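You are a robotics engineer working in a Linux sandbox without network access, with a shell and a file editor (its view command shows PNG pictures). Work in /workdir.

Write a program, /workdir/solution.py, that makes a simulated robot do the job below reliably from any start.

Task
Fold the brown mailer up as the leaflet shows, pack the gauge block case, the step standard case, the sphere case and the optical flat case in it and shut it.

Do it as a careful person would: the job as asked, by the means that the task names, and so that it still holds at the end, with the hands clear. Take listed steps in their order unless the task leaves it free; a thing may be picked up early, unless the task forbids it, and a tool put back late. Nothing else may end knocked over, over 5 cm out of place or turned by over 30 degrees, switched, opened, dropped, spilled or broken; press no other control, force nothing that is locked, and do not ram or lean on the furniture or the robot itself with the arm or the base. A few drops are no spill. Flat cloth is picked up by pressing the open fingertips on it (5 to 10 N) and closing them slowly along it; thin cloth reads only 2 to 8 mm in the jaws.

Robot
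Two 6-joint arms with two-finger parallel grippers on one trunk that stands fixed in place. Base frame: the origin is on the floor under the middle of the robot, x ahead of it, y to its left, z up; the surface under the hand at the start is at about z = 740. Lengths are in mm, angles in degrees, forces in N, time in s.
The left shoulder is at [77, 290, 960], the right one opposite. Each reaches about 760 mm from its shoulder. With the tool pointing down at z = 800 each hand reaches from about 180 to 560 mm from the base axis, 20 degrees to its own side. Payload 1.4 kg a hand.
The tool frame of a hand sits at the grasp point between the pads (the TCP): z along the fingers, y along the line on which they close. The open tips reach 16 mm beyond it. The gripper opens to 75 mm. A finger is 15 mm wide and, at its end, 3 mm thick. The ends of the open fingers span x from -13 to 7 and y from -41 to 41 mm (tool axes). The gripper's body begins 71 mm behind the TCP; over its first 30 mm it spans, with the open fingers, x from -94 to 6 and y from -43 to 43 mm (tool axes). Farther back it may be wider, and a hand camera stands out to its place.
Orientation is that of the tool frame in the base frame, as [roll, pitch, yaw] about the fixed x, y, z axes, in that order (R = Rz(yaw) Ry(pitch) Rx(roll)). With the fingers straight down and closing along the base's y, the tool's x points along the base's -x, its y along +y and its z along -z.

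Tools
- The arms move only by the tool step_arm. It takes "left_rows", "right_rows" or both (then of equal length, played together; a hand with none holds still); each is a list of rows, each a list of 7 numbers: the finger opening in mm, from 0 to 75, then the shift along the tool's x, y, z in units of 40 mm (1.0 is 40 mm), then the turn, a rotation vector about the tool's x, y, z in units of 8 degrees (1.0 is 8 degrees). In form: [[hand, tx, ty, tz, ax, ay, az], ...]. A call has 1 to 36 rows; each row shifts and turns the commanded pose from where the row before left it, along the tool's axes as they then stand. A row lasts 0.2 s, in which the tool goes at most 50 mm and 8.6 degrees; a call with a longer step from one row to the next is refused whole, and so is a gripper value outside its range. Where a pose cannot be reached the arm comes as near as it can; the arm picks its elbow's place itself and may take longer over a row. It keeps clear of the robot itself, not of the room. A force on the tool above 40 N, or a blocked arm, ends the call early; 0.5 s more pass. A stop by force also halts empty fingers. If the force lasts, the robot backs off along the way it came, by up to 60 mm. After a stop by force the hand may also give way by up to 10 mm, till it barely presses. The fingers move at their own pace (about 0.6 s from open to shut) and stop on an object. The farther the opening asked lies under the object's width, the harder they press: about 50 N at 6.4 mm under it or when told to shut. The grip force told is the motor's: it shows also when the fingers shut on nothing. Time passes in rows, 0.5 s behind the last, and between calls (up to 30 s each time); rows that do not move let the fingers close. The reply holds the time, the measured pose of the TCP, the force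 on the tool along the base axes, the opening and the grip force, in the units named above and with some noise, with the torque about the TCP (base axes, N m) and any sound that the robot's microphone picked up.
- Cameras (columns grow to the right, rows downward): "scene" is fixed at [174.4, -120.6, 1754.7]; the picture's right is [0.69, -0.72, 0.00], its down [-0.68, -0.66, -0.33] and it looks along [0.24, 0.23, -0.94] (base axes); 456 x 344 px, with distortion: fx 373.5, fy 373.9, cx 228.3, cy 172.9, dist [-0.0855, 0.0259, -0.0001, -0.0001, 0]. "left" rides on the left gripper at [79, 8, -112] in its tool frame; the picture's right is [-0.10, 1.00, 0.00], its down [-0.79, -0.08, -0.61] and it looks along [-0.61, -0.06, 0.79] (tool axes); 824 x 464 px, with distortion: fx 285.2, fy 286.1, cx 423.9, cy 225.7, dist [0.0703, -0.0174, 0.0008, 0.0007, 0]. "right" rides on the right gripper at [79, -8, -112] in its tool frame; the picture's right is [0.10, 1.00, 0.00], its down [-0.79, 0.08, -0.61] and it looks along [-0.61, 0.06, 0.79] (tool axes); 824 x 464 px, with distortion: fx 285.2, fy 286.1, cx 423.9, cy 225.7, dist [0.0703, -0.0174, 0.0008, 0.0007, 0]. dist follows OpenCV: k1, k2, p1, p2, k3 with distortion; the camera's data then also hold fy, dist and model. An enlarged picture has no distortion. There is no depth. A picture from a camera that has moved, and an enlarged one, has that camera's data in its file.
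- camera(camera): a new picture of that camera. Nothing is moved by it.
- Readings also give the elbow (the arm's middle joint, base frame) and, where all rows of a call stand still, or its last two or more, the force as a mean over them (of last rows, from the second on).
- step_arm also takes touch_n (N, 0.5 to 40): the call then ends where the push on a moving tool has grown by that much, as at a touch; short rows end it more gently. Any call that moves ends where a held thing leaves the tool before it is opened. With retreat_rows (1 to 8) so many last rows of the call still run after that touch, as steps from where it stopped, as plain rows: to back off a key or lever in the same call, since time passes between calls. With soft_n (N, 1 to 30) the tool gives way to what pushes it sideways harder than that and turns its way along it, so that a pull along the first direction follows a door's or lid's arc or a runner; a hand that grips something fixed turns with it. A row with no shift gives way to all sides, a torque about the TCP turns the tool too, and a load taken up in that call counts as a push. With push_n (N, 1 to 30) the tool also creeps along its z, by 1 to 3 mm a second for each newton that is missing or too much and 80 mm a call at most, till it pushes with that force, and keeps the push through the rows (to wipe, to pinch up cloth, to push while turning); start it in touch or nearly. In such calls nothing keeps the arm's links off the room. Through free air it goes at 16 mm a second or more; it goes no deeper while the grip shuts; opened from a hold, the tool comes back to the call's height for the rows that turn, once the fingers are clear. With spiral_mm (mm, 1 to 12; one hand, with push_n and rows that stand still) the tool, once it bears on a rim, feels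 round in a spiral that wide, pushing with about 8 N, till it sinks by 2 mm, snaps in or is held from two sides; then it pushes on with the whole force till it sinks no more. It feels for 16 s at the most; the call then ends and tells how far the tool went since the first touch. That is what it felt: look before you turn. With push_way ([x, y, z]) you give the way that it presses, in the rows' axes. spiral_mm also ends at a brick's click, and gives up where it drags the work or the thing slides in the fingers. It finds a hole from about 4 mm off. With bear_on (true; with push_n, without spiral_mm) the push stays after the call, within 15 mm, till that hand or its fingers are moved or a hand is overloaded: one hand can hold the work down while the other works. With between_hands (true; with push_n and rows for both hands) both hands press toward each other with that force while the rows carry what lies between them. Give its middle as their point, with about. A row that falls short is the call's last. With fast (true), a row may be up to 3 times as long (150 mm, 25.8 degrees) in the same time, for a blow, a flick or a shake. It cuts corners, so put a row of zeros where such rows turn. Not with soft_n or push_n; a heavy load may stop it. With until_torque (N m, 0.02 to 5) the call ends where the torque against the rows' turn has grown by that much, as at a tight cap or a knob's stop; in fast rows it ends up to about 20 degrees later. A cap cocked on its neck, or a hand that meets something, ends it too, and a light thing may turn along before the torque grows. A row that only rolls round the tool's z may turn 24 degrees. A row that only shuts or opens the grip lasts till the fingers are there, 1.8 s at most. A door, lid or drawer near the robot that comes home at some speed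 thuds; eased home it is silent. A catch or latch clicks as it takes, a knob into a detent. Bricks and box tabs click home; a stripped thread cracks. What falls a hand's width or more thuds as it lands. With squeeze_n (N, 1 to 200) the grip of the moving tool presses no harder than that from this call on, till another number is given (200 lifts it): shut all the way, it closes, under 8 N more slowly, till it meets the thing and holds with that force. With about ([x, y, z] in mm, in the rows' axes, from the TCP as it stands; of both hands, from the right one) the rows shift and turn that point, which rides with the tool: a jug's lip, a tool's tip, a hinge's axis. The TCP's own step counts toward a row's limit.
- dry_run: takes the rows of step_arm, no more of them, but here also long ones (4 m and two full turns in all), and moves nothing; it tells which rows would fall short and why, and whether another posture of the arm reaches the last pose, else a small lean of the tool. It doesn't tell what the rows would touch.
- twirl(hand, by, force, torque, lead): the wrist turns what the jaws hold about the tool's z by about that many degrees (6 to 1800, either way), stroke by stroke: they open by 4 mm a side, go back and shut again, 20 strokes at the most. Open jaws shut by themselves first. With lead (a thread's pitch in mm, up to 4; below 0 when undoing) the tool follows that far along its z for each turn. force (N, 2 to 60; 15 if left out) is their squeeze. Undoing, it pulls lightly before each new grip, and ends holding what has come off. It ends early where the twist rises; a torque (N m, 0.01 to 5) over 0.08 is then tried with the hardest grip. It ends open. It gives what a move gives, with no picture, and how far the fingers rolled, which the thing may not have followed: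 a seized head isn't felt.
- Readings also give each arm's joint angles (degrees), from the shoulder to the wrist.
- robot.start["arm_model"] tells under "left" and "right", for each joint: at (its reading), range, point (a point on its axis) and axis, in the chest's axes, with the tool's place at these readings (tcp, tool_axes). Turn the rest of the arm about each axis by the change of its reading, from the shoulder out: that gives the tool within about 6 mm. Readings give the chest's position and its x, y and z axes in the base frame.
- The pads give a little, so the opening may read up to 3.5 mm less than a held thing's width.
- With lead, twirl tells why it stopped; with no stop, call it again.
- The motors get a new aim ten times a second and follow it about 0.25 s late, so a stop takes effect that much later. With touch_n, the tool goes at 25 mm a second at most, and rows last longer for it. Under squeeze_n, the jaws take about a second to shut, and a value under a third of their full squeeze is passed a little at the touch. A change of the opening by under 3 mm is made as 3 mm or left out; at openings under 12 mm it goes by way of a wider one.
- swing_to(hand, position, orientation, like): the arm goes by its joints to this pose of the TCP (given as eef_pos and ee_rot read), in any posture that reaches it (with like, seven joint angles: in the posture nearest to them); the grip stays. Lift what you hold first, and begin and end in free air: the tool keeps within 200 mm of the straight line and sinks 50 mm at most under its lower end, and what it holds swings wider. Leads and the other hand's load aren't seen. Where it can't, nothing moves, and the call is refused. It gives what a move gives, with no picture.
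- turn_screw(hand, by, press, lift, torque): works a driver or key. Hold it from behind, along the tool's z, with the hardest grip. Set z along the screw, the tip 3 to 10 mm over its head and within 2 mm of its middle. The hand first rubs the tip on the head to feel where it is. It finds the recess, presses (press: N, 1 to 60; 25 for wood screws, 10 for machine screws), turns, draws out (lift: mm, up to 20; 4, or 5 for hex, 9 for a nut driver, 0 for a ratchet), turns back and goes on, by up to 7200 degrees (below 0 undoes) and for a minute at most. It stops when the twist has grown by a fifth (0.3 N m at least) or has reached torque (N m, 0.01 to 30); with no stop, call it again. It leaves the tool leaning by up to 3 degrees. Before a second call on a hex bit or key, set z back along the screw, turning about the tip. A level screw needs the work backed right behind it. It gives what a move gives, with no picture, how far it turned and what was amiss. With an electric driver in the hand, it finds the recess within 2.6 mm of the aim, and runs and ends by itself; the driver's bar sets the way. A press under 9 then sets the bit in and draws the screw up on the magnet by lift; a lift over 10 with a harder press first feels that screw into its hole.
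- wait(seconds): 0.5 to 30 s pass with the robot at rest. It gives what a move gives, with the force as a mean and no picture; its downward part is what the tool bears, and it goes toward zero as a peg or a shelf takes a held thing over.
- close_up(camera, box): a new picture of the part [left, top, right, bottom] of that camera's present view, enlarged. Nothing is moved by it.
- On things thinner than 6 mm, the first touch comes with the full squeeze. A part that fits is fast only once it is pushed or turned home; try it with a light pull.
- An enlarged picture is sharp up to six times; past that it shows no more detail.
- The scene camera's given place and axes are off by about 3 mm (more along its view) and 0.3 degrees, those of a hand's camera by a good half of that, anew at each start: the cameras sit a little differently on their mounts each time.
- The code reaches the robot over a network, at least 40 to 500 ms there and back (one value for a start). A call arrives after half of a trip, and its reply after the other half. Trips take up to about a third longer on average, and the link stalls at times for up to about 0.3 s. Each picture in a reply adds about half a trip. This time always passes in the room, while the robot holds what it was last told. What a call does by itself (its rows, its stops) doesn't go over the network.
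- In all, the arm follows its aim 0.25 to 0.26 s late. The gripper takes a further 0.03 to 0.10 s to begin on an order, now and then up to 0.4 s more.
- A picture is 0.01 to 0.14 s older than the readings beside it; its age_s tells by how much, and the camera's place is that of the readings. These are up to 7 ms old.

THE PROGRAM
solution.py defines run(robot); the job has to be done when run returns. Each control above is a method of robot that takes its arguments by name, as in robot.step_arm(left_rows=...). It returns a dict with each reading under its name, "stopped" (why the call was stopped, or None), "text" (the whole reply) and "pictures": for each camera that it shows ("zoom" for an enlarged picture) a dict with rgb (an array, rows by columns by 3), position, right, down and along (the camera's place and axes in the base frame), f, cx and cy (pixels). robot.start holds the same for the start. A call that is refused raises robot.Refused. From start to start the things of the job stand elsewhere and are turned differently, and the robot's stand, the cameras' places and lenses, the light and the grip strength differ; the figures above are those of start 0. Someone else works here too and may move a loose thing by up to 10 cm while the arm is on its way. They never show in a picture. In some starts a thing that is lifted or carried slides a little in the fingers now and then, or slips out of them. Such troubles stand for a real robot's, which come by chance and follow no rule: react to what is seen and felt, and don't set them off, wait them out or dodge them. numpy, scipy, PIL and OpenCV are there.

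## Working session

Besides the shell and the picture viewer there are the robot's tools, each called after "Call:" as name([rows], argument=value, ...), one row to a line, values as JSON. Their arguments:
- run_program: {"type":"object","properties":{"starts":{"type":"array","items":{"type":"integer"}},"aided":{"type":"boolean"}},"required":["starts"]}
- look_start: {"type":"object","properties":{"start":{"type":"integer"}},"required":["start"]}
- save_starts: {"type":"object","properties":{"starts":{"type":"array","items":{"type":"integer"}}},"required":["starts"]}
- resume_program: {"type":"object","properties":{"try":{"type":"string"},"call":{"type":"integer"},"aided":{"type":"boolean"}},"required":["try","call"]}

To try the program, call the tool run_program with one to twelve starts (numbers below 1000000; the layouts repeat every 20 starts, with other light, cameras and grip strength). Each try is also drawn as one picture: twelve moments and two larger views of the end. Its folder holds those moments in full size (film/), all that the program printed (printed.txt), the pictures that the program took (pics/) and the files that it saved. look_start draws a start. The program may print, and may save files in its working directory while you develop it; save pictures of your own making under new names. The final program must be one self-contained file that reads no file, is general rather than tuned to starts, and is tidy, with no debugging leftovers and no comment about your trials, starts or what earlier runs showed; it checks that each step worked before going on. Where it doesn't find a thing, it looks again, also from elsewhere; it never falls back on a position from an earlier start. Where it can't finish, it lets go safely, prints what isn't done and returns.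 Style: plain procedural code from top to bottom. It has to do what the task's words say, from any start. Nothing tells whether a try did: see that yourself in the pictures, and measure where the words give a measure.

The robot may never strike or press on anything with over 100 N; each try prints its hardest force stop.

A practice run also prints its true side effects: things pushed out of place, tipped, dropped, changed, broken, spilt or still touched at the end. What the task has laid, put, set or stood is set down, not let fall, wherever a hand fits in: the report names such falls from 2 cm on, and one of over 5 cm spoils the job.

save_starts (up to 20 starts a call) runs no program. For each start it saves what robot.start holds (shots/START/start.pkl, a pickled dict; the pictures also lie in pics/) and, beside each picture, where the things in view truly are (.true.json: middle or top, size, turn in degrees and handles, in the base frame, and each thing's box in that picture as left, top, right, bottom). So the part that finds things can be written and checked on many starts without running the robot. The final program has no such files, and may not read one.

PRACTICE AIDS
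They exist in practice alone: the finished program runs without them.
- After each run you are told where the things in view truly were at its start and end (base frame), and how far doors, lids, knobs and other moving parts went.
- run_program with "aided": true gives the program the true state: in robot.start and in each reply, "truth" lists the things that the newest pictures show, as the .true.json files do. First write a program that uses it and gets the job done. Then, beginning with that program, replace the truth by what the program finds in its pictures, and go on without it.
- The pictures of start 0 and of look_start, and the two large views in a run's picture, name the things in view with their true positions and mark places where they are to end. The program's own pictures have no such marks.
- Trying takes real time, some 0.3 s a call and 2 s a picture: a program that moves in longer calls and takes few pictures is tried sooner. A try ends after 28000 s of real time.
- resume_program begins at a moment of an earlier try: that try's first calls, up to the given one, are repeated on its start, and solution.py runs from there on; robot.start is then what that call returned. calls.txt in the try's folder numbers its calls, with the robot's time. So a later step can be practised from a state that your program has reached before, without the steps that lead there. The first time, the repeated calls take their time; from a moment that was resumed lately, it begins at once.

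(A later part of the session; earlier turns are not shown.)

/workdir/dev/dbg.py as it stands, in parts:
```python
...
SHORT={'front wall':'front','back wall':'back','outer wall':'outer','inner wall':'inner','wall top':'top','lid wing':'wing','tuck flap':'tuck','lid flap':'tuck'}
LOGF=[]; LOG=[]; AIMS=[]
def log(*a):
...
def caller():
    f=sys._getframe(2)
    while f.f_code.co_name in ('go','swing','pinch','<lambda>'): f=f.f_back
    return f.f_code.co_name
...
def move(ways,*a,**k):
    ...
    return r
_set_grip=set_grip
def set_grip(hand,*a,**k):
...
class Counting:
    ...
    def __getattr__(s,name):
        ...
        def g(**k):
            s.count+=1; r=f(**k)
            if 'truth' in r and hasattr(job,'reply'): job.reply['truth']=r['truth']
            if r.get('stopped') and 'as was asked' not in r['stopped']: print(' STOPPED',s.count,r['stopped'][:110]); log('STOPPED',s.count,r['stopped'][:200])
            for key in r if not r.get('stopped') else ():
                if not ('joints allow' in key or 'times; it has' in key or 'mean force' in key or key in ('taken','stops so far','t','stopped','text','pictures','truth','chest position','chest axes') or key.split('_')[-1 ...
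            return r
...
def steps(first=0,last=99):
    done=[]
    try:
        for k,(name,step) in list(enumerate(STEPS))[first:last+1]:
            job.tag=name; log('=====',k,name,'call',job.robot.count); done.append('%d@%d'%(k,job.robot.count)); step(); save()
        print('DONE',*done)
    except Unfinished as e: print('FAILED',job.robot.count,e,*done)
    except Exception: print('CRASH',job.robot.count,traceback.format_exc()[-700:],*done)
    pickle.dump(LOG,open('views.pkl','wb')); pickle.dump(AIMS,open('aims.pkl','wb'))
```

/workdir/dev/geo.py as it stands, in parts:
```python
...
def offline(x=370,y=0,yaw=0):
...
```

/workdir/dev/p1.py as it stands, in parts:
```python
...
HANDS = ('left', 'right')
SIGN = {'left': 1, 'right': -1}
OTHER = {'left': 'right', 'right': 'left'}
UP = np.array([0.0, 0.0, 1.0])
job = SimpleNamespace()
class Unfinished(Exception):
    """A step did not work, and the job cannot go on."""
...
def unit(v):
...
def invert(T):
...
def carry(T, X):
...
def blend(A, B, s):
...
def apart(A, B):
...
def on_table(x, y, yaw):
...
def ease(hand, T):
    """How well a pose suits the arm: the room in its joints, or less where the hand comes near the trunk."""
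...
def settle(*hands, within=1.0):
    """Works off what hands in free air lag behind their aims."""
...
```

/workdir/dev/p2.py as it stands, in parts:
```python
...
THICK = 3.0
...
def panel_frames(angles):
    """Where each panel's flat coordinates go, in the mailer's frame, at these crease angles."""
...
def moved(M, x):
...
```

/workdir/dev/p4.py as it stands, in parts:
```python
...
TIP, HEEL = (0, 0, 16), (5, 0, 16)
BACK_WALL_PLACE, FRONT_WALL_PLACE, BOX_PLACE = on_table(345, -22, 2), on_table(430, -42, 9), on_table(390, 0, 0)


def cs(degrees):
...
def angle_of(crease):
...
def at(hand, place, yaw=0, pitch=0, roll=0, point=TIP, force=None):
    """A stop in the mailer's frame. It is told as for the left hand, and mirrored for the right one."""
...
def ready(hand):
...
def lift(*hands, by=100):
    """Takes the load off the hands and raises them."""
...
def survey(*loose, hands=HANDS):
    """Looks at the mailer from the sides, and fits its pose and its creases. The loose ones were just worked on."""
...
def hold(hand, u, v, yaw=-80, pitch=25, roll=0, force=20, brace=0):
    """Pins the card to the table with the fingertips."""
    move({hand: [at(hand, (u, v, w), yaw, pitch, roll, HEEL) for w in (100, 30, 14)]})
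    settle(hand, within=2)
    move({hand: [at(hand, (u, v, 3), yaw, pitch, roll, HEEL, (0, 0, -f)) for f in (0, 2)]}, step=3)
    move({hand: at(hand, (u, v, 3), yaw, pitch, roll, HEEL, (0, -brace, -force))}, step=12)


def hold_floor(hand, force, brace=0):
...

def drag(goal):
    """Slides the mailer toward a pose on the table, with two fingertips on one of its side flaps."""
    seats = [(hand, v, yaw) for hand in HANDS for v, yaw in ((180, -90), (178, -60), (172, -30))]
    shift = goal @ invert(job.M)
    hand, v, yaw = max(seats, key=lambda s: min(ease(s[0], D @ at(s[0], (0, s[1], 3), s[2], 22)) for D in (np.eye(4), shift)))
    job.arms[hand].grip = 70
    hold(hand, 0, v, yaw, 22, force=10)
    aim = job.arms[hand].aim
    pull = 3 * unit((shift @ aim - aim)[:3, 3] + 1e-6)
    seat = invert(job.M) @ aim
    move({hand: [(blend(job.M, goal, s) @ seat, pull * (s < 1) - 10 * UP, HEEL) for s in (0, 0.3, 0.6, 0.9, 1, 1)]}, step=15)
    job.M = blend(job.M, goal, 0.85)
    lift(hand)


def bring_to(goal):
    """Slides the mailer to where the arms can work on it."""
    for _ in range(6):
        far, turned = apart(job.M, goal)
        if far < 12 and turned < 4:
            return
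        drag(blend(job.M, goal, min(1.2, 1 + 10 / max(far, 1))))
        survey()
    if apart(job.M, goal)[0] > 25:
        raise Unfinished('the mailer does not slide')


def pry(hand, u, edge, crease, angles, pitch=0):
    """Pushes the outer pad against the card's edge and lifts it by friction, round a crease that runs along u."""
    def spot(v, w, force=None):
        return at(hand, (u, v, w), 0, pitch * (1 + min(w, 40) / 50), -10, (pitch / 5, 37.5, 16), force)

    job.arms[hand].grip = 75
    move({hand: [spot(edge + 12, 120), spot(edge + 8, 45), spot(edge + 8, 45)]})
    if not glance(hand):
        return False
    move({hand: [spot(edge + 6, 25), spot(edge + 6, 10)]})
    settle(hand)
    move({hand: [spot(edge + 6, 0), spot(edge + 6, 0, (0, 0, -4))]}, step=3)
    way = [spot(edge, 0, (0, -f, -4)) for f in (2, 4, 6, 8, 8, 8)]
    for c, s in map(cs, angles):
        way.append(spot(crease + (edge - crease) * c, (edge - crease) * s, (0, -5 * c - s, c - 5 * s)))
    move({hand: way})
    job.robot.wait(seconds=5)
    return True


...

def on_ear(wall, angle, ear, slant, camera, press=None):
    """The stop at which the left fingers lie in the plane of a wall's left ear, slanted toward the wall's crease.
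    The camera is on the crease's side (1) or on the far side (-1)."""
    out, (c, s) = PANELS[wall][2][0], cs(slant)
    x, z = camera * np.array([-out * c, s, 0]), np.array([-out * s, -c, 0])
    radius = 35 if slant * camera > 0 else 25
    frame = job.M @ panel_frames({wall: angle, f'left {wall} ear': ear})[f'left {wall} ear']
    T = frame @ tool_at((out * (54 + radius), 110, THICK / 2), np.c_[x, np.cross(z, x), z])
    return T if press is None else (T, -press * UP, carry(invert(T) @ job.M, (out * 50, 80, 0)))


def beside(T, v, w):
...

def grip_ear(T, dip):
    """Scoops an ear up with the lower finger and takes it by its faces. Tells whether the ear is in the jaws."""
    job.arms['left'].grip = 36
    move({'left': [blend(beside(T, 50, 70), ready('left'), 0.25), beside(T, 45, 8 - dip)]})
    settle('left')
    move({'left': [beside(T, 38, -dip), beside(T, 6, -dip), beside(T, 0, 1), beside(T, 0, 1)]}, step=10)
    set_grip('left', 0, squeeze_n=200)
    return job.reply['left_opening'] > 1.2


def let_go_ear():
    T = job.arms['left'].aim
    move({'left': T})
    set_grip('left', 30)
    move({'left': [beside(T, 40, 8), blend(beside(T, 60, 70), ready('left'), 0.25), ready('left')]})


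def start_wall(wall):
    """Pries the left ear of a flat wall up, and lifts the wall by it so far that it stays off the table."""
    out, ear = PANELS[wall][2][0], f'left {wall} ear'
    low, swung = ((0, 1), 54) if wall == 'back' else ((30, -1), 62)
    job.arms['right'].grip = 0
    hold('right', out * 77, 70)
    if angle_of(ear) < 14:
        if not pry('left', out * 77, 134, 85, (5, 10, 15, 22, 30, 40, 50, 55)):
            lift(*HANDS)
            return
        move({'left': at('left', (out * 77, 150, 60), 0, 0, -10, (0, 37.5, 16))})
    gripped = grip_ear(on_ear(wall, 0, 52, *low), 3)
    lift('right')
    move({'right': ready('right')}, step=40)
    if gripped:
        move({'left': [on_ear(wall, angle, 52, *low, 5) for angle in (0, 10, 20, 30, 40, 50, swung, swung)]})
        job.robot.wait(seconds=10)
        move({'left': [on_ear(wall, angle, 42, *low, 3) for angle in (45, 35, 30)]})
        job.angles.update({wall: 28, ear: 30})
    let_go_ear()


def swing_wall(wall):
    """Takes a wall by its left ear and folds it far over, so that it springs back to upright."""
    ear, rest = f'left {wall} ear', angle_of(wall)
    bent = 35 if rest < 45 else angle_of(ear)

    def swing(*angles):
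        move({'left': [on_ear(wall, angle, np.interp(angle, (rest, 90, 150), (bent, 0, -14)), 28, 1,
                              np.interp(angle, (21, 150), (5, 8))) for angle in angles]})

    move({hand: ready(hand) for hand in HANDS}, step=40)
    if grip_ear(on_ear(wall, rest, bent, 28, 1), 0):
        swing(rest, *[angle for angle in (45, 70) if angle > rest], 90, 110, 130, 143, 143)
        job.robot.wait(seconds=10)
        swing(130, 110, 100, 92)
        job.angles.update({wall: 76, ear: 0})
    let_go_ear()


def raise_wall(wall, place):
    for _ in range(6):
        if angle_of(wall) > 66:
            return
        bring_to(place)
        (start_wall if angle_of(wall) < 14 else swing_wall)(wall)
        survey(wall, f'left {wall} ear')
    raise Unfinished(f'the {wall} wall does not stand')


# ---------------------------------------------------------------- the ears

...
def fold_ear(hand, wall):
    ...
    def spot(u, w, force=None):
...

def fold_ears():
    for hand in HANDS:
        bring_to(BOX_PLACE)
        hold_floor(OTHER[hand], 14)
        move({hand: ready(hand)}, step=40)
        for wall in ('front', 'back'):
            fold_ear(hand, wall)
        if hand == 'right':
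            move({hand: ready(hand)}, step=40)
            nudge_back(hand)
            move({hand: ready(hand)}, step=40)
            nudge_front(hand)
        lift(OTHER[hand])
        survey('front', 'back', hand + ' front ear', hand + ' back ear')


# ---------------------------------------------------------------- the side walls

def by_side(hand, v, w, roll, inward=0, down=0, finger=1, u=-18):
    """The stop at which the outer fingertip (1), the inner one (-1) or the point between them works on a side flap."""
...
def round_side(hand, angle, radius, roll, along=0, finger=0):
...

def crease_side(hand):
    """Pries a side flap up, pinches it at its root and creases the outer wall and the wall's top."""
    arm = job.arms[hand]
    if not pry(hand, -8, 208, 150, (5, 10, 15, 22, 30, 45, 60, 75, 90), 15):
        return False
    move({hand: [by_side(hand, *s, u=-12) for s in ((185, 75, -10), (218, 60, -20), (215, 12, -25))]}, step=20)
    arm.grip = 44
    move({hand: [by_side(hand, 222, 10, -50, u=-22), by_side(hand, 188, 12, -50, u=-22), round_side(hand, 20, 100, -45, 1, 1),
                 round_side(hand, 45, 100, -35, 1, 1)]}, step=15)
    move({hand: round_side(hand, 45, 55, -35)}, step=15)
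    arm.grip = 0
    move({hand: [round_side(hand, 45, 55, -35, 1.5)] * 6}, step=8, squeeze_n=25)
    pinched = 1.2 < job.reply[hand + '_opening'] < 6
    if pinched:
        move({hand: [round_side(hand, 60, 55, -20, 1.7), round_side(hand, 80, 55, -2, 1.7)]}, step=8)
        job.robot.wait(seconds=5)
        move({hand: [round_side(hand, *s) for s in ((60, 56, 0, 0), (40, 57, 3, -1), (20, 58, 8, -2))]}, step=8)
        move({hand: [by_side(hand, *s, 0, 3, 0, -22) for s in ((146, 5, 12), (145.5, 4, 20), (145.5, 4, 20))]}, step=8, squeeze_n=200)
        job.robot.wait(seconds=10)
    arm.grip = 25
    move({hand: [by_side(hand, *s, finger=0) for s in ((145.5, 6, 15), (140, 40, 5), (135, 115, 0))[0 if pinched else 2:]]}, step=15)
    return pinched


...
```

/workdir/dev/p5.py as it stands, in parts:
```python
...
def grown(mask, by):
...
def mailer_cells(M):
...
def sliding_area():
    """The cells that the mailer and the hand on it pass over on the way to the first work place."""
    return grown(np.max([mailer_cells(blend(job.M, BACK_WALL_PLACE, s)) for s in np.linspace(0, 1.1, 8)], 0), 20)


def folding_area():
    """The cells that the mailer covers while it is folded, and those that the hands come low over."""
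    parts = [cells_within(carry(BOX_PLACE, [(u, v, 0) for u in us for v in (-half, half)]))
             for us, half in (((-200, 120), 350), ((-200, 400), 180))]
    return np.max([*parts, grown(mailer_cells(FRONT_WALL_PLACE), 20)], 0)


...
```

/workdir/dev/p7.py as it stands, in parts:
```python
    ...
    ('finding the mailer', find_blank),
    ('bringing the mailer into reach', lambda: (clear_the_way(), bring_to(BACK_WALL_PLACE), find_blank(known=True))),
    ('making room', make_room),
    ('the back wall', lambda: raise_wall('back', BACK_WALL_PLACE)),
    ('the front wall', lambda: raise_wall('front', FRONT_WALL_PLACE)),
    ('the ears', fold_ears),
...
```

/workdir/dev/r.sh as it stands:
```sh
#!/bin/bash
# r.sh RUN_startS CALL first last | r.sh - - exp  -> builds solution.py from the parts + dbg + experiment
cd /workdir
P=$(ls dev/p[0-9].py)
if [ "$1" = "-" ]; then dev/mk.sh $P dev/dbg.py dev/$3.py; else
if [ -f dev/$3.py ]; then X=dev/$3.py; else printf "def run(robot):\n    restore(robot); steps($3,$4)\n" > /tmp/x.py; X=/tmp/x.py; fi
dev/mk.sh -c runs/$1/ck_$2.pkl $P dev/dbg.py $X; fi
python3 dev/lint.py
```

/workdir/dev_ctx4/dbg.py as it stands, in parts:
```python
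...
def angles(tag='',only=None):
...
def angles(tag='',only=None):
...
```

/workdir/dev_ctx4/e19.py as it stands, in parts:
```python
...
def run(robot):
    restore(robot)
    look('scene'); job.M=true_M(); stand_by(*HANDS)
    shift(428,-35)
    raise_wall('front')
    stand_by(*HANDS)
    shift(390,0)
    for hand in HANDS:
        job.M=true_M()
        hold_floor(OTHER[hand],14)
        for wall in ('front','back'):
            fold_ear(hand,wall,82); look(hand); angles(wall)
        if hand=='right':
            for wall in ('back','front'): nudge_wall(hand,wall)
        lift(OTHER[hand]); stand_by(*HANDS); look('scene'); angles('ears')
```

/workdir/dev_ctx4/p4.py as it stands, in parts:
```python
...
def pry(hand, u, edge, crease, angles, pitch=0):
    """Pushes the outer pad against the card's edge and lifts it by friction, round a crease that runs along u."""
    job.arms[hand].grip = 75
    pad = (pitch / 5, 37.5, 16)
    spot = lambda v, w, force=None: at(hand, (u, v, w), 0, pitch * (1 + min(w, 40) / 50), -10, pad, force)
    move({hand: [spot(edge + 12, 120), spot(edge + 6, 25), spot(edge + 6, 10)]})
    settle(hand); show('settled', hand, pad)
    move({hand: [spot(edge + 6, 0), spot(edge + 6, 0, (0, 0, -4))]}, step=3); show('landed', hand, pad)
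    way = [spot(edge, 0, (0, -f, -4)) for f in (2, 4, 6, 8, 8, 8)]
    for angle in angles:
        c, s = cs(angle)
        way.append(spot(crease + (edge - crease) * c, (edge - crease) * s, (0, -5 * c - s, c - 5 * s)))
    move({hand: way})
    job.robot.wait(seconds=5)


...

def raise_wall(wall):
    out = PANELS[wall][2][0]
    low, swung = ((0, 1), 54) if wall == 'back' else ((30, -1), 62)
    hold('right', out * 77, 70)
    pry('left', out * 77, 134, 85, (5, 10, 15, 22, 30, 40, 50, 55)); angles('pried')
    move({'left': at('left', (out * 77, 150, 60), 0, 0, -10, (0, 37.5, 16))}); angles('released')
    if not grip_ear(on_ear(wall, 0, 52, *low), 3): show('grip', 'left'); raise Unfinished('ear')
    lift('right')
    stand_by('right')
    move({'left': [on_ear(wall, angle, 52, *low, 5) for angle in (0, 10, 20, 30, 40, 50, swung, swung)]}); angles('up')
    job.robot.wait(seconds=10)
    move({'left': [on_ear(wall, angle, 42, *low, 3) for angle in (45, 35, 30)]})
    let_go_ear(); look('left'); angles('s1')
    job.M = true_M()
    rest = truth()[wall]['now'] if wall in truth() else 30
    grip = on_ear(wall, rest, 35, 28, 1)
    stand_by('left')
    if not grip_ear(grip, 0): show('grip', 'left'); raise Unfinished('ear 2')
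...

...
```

```bash
cd /workdir; cp -r dev dev_ctx6 2>/dev/null; python3 - <<'E'
import re
p='/workdir/dev/p4.py'; s=open(p).read()
def rep(a,b,cnt=1):
    global s
    assert s.count(a)>=1,a
    s=s.replace(a,b) if cnt==0 else s.replace(a,b,cnt)
rep("""BACK_WALL_PLACE, FRONT_WALL_PLACE, BOX_PLACE = on_table(345, -22, 2), on_table(430, -42, 9), on_table(390, 0, 0)
""","""# Where the mailer has to lie for the arms to start a wall and to swing it over, and for all the rest.
WALL_PLACES = {'back': [on_table(345, -22, 2)] * 2, 'front': [on_table(440, -40, -1), on_table(432, -48, 8)]}
BOX_PLACE = on_table(390, 0, 0)
""")
rep("""    move({hand: at(hand, (u, v, 3), yaw, pitch, roll, HEEL, (0, -brace, -force))}, step=12)

""","""    job.hold = at(hand, (u, v, 3), yaw, pitch, roll, HEEL, (0, -brace, -force))
    move({hand: job.hold}, step=12)


def work(hand, way, step=8, **options):
    \"\"\"Moves one hand while the other holds the mailer. Card that slips in the fingers ends the call and takes the load
    off both hands: then the hold is renewed and the hand goes on.\"\"\"
    for _ in range(5):
        if move({hand: way}, step, **options) or 'left the tool' not in (job.reply['stopped'] or ''):
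            return
        move({OTHER[hand]: job.hold}, step=12)

""")
a=s.index("def drag(goal):"); b=s.index("def pry(")
s=s[:a]+'''def drag(goal):
    """Slides the mailer toward a pose on the table, with the fingertips on its flat side flaps."""
    ways = {}
    for hand in HANDS:
        seats = [(v, yaw, at(hand, (0, v, 3), yaw, 22, 0, HEEL)) for v, yaw in ((180, -90), (178, -60), (172, -30))]
        room, v, yaw = max((min(ease(hand, T), ease(hand, goal @ invert(job.M) @ T)), v, yaw) for v, yaw, T in seats)
        if room > 3 and angle_of(hand + ' outer') < 25:
            job.arms[hand].grip = 70
            hold(hand, 0, v, yaw, 22, force=10)
            stops = [blend(job.M, goal, s) @ invert(job.M) @ job.hold[0] for s in (0, 0.25, 0.5, 0.75, 1, 1, 1)]
            pull = 3 * unit((stops[-1] - stops[0])[:3, 3] + 1e-6) + SIGN[hand] * job.M[:3, 1] / 2
            ways[hand] = [(T, pull - 10 * UP, HEEL) for T in stops] + [(stops[-1], -10 * UP, HEEL)]
    if ways:
        move(ways, step=15)
        job.M = blend(job.M, goal, 0.9)
        lift(*ways)


def bring_to(goal):
    """Slides the mailer to where the arms can work on it."""
    for attempt in range(6):
        far, turned = apart(job.M, goal)
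        if far < 9 + attempt and turned < 2.5 + attempt / 4:
            return
        drag(blend(job.M, goal, 1 + min(0.12, 10 / far)))
        survey()
    if apart(job.M, goal)[0] > 25:
        raise Unfinished('the mailer does not slide')


'''+s[b:]
rep("""    for c, s in map(cs, angles):
        way.append(spot(crease + (edge - crease) * c, (edge - crease) * s, (0, -5 * c - s, c - 5 * s)))
""","""    for angle in angles:
        (c, s), push = cs(angle), np.interp(angle, (15, 40), (firm, 5))
        way.append(spot(crease + (edge - crease) * c, (edge - crease) * s, (0, -push * c - s, c - push * s)))
""")
rep("def pry(hand, u, edge, crease, angles, pitch=0):","def pry(hand, u, edge, crease, angles, pitch=0, firm=5):")
rep("def on_ear(wall, angle, ear, slant, camera, press=None):","def on_ear(wall, angle, ear, slant, camera, press=None, off=0):")
rep("(out * (54 + radius), 110, THICK / 2)","(out * (54 + radius), 110 + off, THICK / 2)")
a=s.index("def grip_ear("); b=s.index("def let_go_ear")
s=s[:a]+'''def grip_ear(way):
    """Slips the open fingers over an ear along a way and takes it by its faces. Tells whether it is in the jaws."""
    job.arms['left'].grip = 36
    move({'left': [blend(beside(way[0], 5, 60), ready('left'), 0.25), way[0]]})
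    settle('left')
    move({'left': [*way[1:], way[-1]]}, step=10)
    set_grip('left', 0, squeeze_n=200)
    return job.reply['left_opening'] > 1.2


'''+s[b:]
rep("gripped = grip_ear(on_ear(wall, 0, 52, *low), 3)","gripped = grip_ear([beside(on_ear(wall, 0, 52, *low), v, w) for v, w in ((45, 5), (38, -3), (6, -3), (0, 1))])")
rep("if grip_ear(on_ear(wall, rest, bent, 28, 1), 0):","if grip_ear([on_ear(wall, rest, bent, 28, 1, off=off) for off in (42, 0)]):")
a=s.index("def raise_wall("); b=s.index("# ---------------------------------------------------------------- the ears")
s=s[:a]+'''def raise_wall(wall):
    for _ in range(7):
        if angle_of(wall) > 66:
            return
        started = angle_of(wall) > 14
        bring_to(WALL_PLACES[wall][int(started)])
        (swing_wall if started else start_wall)(wall)
        survey(wall, f'left {wall} ear')
    raise Unfinished(f'the {wall} wall does not stand')


'''+s[b:]
a=s.index("def fold_ears("); b=s.index("# ---------------------------------------------------------------- the side walls")
s=s[:a]+'''def ears_out(hand):
    """The walls whose ear on a hand's side is plainly not folded in."""
    return [wall for wall in ('front', 'back') if angle_of(f'{hand} {wall} ear') + 2 * job.doubt.get(f'{hand} {wall} ear', 0) < 68]


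def fold_ears():
    for hand in HANDS:
        for _ in range(3):
            walls = ears_out(hand)
            if walls:
                bring_to(BOX_PLACE)
                hold_floor(OTHER[hand], 14)
                move({hand: ready(hand)}, step=40)
                for wall in walls:
                    fold_ear(hand, wall)
                lift(OTHER[hand])
                survey('front', 'back', *[f'{hand} {wall} ear' for wall in walls])
        if ears_out(hand):
            raise Unfinished(f'an ear on the {hand} does not stay in')


def square_walls(hand):
    """Sets the front and the back wall upright where they lean, so that the ears lie low enough for the side flaps."""
    for _ in range(3):
        leaning = [nudge for wall, nudge in (('back', nudge_back), ('front', nudge_front)) if angle_of(wall) < 79.5]
        if not leaning:
            return
        hold_floor(OTHER[hand], 14)
        for nudge_wall in leaning:
            move({hand: ready(hand)}, step=40)
            nudge_wall(hand)
        lift(OTHER[hand])
        survey('front', 'back')


'''+s[b:]
a=s.index("def crease_side(")
s=s[:a]+'''def side_creases(hand):
    return [f'{hand} {crease}' for crease in ('outer', 'top', 'inner')]


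def crease_side(hand):
    """Pries a side flap up, pinches it at its root and creases the outer wall and the wall's top. Tells whether the
    flap was caught."""
    arm = job.arms[hand]
    if carry(panel_frames(job.angles)[hand + ' inner'], (0, SIGN[hand] * 208, 0))[2] < 18:
        if not pry(hand, -8, 208, 150, (5, 10, 15, 22, 30, 45, 60, 75, 90), 15, 7.5):
            return False
        move({hand: [by_side(hand, *s, u=-12) for s in ((185, 75, -10), (218, 60, -20), (215, 12, -25))]}, step=20)
    else:
        arm.grip = 75
        move({hand: [by_side(hand, 225, w, -25, u=-12) for w in (130, 12)]})
    arm.grip = 44
    move({hand: [by_side(hand, 222, 10, -50, u=-22), by_side(hand, 188, 12, -50, u=-22), round_side(hand, 20, 100, -45, 1, 1),
                 round_side(hand, 45, 100, -35, 1, 1)]}, step=15)
    work(hand, round_side(hand, 45, 55, -35), 15)
    arm.grip = 0
    work(hand, [round_side(hand, 45, 55, -35, 1.5)] * 6, squeeze_n=25)
    if job.reply[hand + '_opening'] > 6:
        work(hand, [round_side(hand, 45, 55, -35, 1.5)] * 4, squeeze_n=200)
    pinched = 1.2 < job.reply[hand + '_opening'] < 6
    if pinched:
        work(hand, [round_side(hand, 60, 55, -20, 1.7), round_side(hand, 80, 55, -2, 1.7)], squeeze_n=25)
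        job.robot.wait(seconds=5)
        work(hand, [round_side(hand, *s) for s in ((60, 56, 0, 0), (40, 57, 3, -1), (20, 58, 8, -2))])
        work(hand, [by_side(hand, *s, 0, 3, 0, -22) for s in ((146, 5, 12), (145.5, 4, 20), (145.5, 4, 20))], squeeze_n=200)
        job.robot.wait(seconds=10)
        pinched = job.reply[hand + '_opening'] > 1.2
    arm.grip = 25
    away = [by_side(hand, *s, finger=0) for s in ((145.5, 6, 15), (140, 40, 5), (135, 115, 0))]
    work(hand, away if pinched else away[2:], 15, squeeze_n=200)
    return pinched


def roll_side(hand):
    """Stands the outer wall up and rolls the flap over the ears into the box."""
    arm = job.arms[hand]
    arm.grip = 55
    move({hand: [by_side(hand, *s, -1) for s in ((175, 110, -30, 0, 0), (160, 76, -40, 0, 0), (120, 76, -40, 1, 0),
                                                 (90, 78, -40, 1.5, 0.5))]}, step=15)
    for v, w, roll, arm.grip, inward, down in ((116, 40, -40, 50, 2, 0.5), (100, 46, -40, 42, 2.5, 1), (89.7, 46, -40, 35, 2.5, 1),
                                               (89.7, 37, -36, 31, 2.5, 3), (89.7, 28, -20, 28, 2.5, 5), (89.7, 16, 0, 25, 2.5, 5)):
        work(hand, by_side(hand, v, w, roll, inward, down))


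def lock_side(hand):
    """Pinches a rolled wall flat and presses its tabs into their slots, till they click."""
    def pinch(down, squeeze):
        work(hand, [by_side(hand, 84.8, 15, 0, 0, down, 0)] * 5, squeeze_n=squeeze)

    for squeeze, down in ((9, 18), (11, 22), (14, 26)):
        job.arms[hand].grip = 0
        pinch(0, 200)
        pinch(-7, 200)
        pinch(0, 200)
        pinch(0, squeeze)
        pinch(down, squeeze)
        pinch(0, squeeze)
        if job.heard.count('click') >= 2:
            break
    set_grip(hand, 30, squeeze_n=200)


def fold_side(hand):
    creases, job.heard = side_creases(hand), ''
    for _ in range(7):
        if angle_of(creases[1]) < 45 and angle_of(OTHER[hand] + ' outer') < 25:
            bring_to(BOX_PLACE)
        square_walls(hand)
        hold_floor(OTHER[hand], 20, 3.5)
        if angle_of(creases[1]) > 45 or crease_side(hand):
            roll_side(hand)
            lock_side(hand)
            job.angles.update(zip(creases, (90, 85, 95)))
        lift(hand)
        lift(OTHER[hand])
        if 'click' in job.heard:
            job.angles.update(front=88, back=88)
            survey('back', creases[0])
            if angle_of(creases[0]) > 80:
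                return
        else:
            survey(*creases, 'front', 'back')
    raise Unfinished(f'the {hand} side wall did not lock')
'''
open(p,'w').write(s)
p='/workdir/dev/p5.py'; s=open(p).read()
rep("blend(job.M, BACK_WALL_PLACE, s)","blend(job.M, WALL_PLACES['back'][0], s)")
rep("grown(mailer_cells(FRONT_WALL_PLACE), 20)]","*[grown(mailer_cells(place), 20) for place in WALL_PLACES['front']]]")
open(p,'w').write(s)
p='/workdir/dev/p7.py'; s=open(p).read()
rep("bring_to(BACK_WALL_PLACE)","bring_to(WALL_PLACES['back'][0])")
rep("raise_wall('back', BACK_WALL_PLACE)","raise_wall('back')")
rep("raise_wall('front', FRONT_WALL_PLACE)","raise_wall('front')")
open(p,'w').write(s)
p='/workdir/dev/dbg.py'; s=open(p).read()
rep("('go','swing','pinch','<lambda>')","('go','swing','pinch','<lambda>','work')")
rep("""            if 'truth' in r and""","""            if name=='step_arm': RAW.append((s.count,{k:v for k,v in r.items() if k.startswith(('left_','right_'))},r.get('stopped')))
            if r.get('heard'): log('HEARD',s.count,r['heard'])
            if 'truth' in r and""")
rep("LOGF=[];","RAW=[]; CMDS=[]; LOGF=[];")
rep("_set_grip=set_grip","""_play=play
def play(commands,**k):
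    r=_play(commands,**k); CMDS.append((job.robot.count,{h:(a.command,a.adrift) for h,a in job.arms.items()})); return r
_set_grip=set_grip""")
rep("pickle.dump(AIMS,open('aims.pkl','wb'))","pickle.dump(AIMS,open('aims.pkl','wb')); pickle.dump((RAW,CMDS),open('raw.pkl','wb'))")
rep("'stops so far',","'stops so far','heard',")
open(p,'w').write(s)
E
grep -n "job.doubt" dev/p*.py; dev/r.sh - - all; cat > /tmp/t.py <<'E'
import sys; sys.path.insert(0,'/workdir/dev')
from replay import *
offline(390,0,0)
for wall in ('back','front'):
  for d in ((0,0,0),(8,0,-3),(-8,0,3),(0,8,-3)):
    job.M=moved(WALL_PLACES[wall][1],d)
    print(wall,d,[round(ease('left',T)) for rest in (17,25,32) for T in (blend(beside(on_ear(wall,rest,35,28,1,off=42),5,60),ready('left'),.25),on_ear(wall,rest,35,28,1,off=42),on_ear(wall,rest,35,28,1))])
for g in (WALL_PLACES['back'][0],WALL_PLACES['front'][0],WALL_PLACES['front'][1],BOX_PLACE,on_table(480,80,20),on_table(480,-80,-20),on_table(330,-80,20)):
    job.M=g; print(g[:2,3],[[round(ease(h,at(h,(0,v,3),yaw,22,0,HEEL))) for v,yaw in ((180,-90),(178,-60),(172,-30))] for h in HANDS])
E
python3 /tmp/t.py
```

```text
dev/p2.py:295:    job.doubt = dict(zip(names, doubt[3:]))
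dev/p4.py:273:    return [wall for wall in ('front', 'back') if angle_of(f'{hand} {wall} ear') + 2 * job.doubt.get(f'{hand} {wall} ear', 0) < 68]
built 1723 lines
back (0, 0, 0) [22, 22, 27, 30, 35, 38, 38, 40, 40]
back (8, 0, -3) [16, 12, 17, 25, 27, 33, 32, 40, 40]
back (-8, 0, 3) [28, 30, 36, 36, 39, 38, 43, 40, 41]
back (0, 8, -3) [17, 14, 19, 25, 28, 34, 33, 40, 40]
front (0, 0, 0) [23, 11, 16, 28, 14, 20, 33, 14, 21]
front (8, 0, -3) [25, 7, 13, 27, 7, 14, 27, 7, 15]
front (-8, 0, 3) [17, 9, 13, 25, 14, 18, 29, 19, 21]
front (0, 8, -3) [23, 6, 13, 26, 7, 14, 26, 7, 15]
[345. -22.] [[47, 42, 26], [41, 42, 31]]
[440. -40.] [[48, 68, 62], [38, 64, 59]]
[432. -48.] [[61, 61, 47], [27, 60, 66]]
[390.   0.] [[45, 53, 44], [45, 53, 44]]
[480.  80.] [[54, 55, 49], [14, 38, 52]]
[480. -80.] [[14, 38, 52], [54, 55, 49]]
[330. -80.] [[27, 8, -1], [12, 44, 48]]
```

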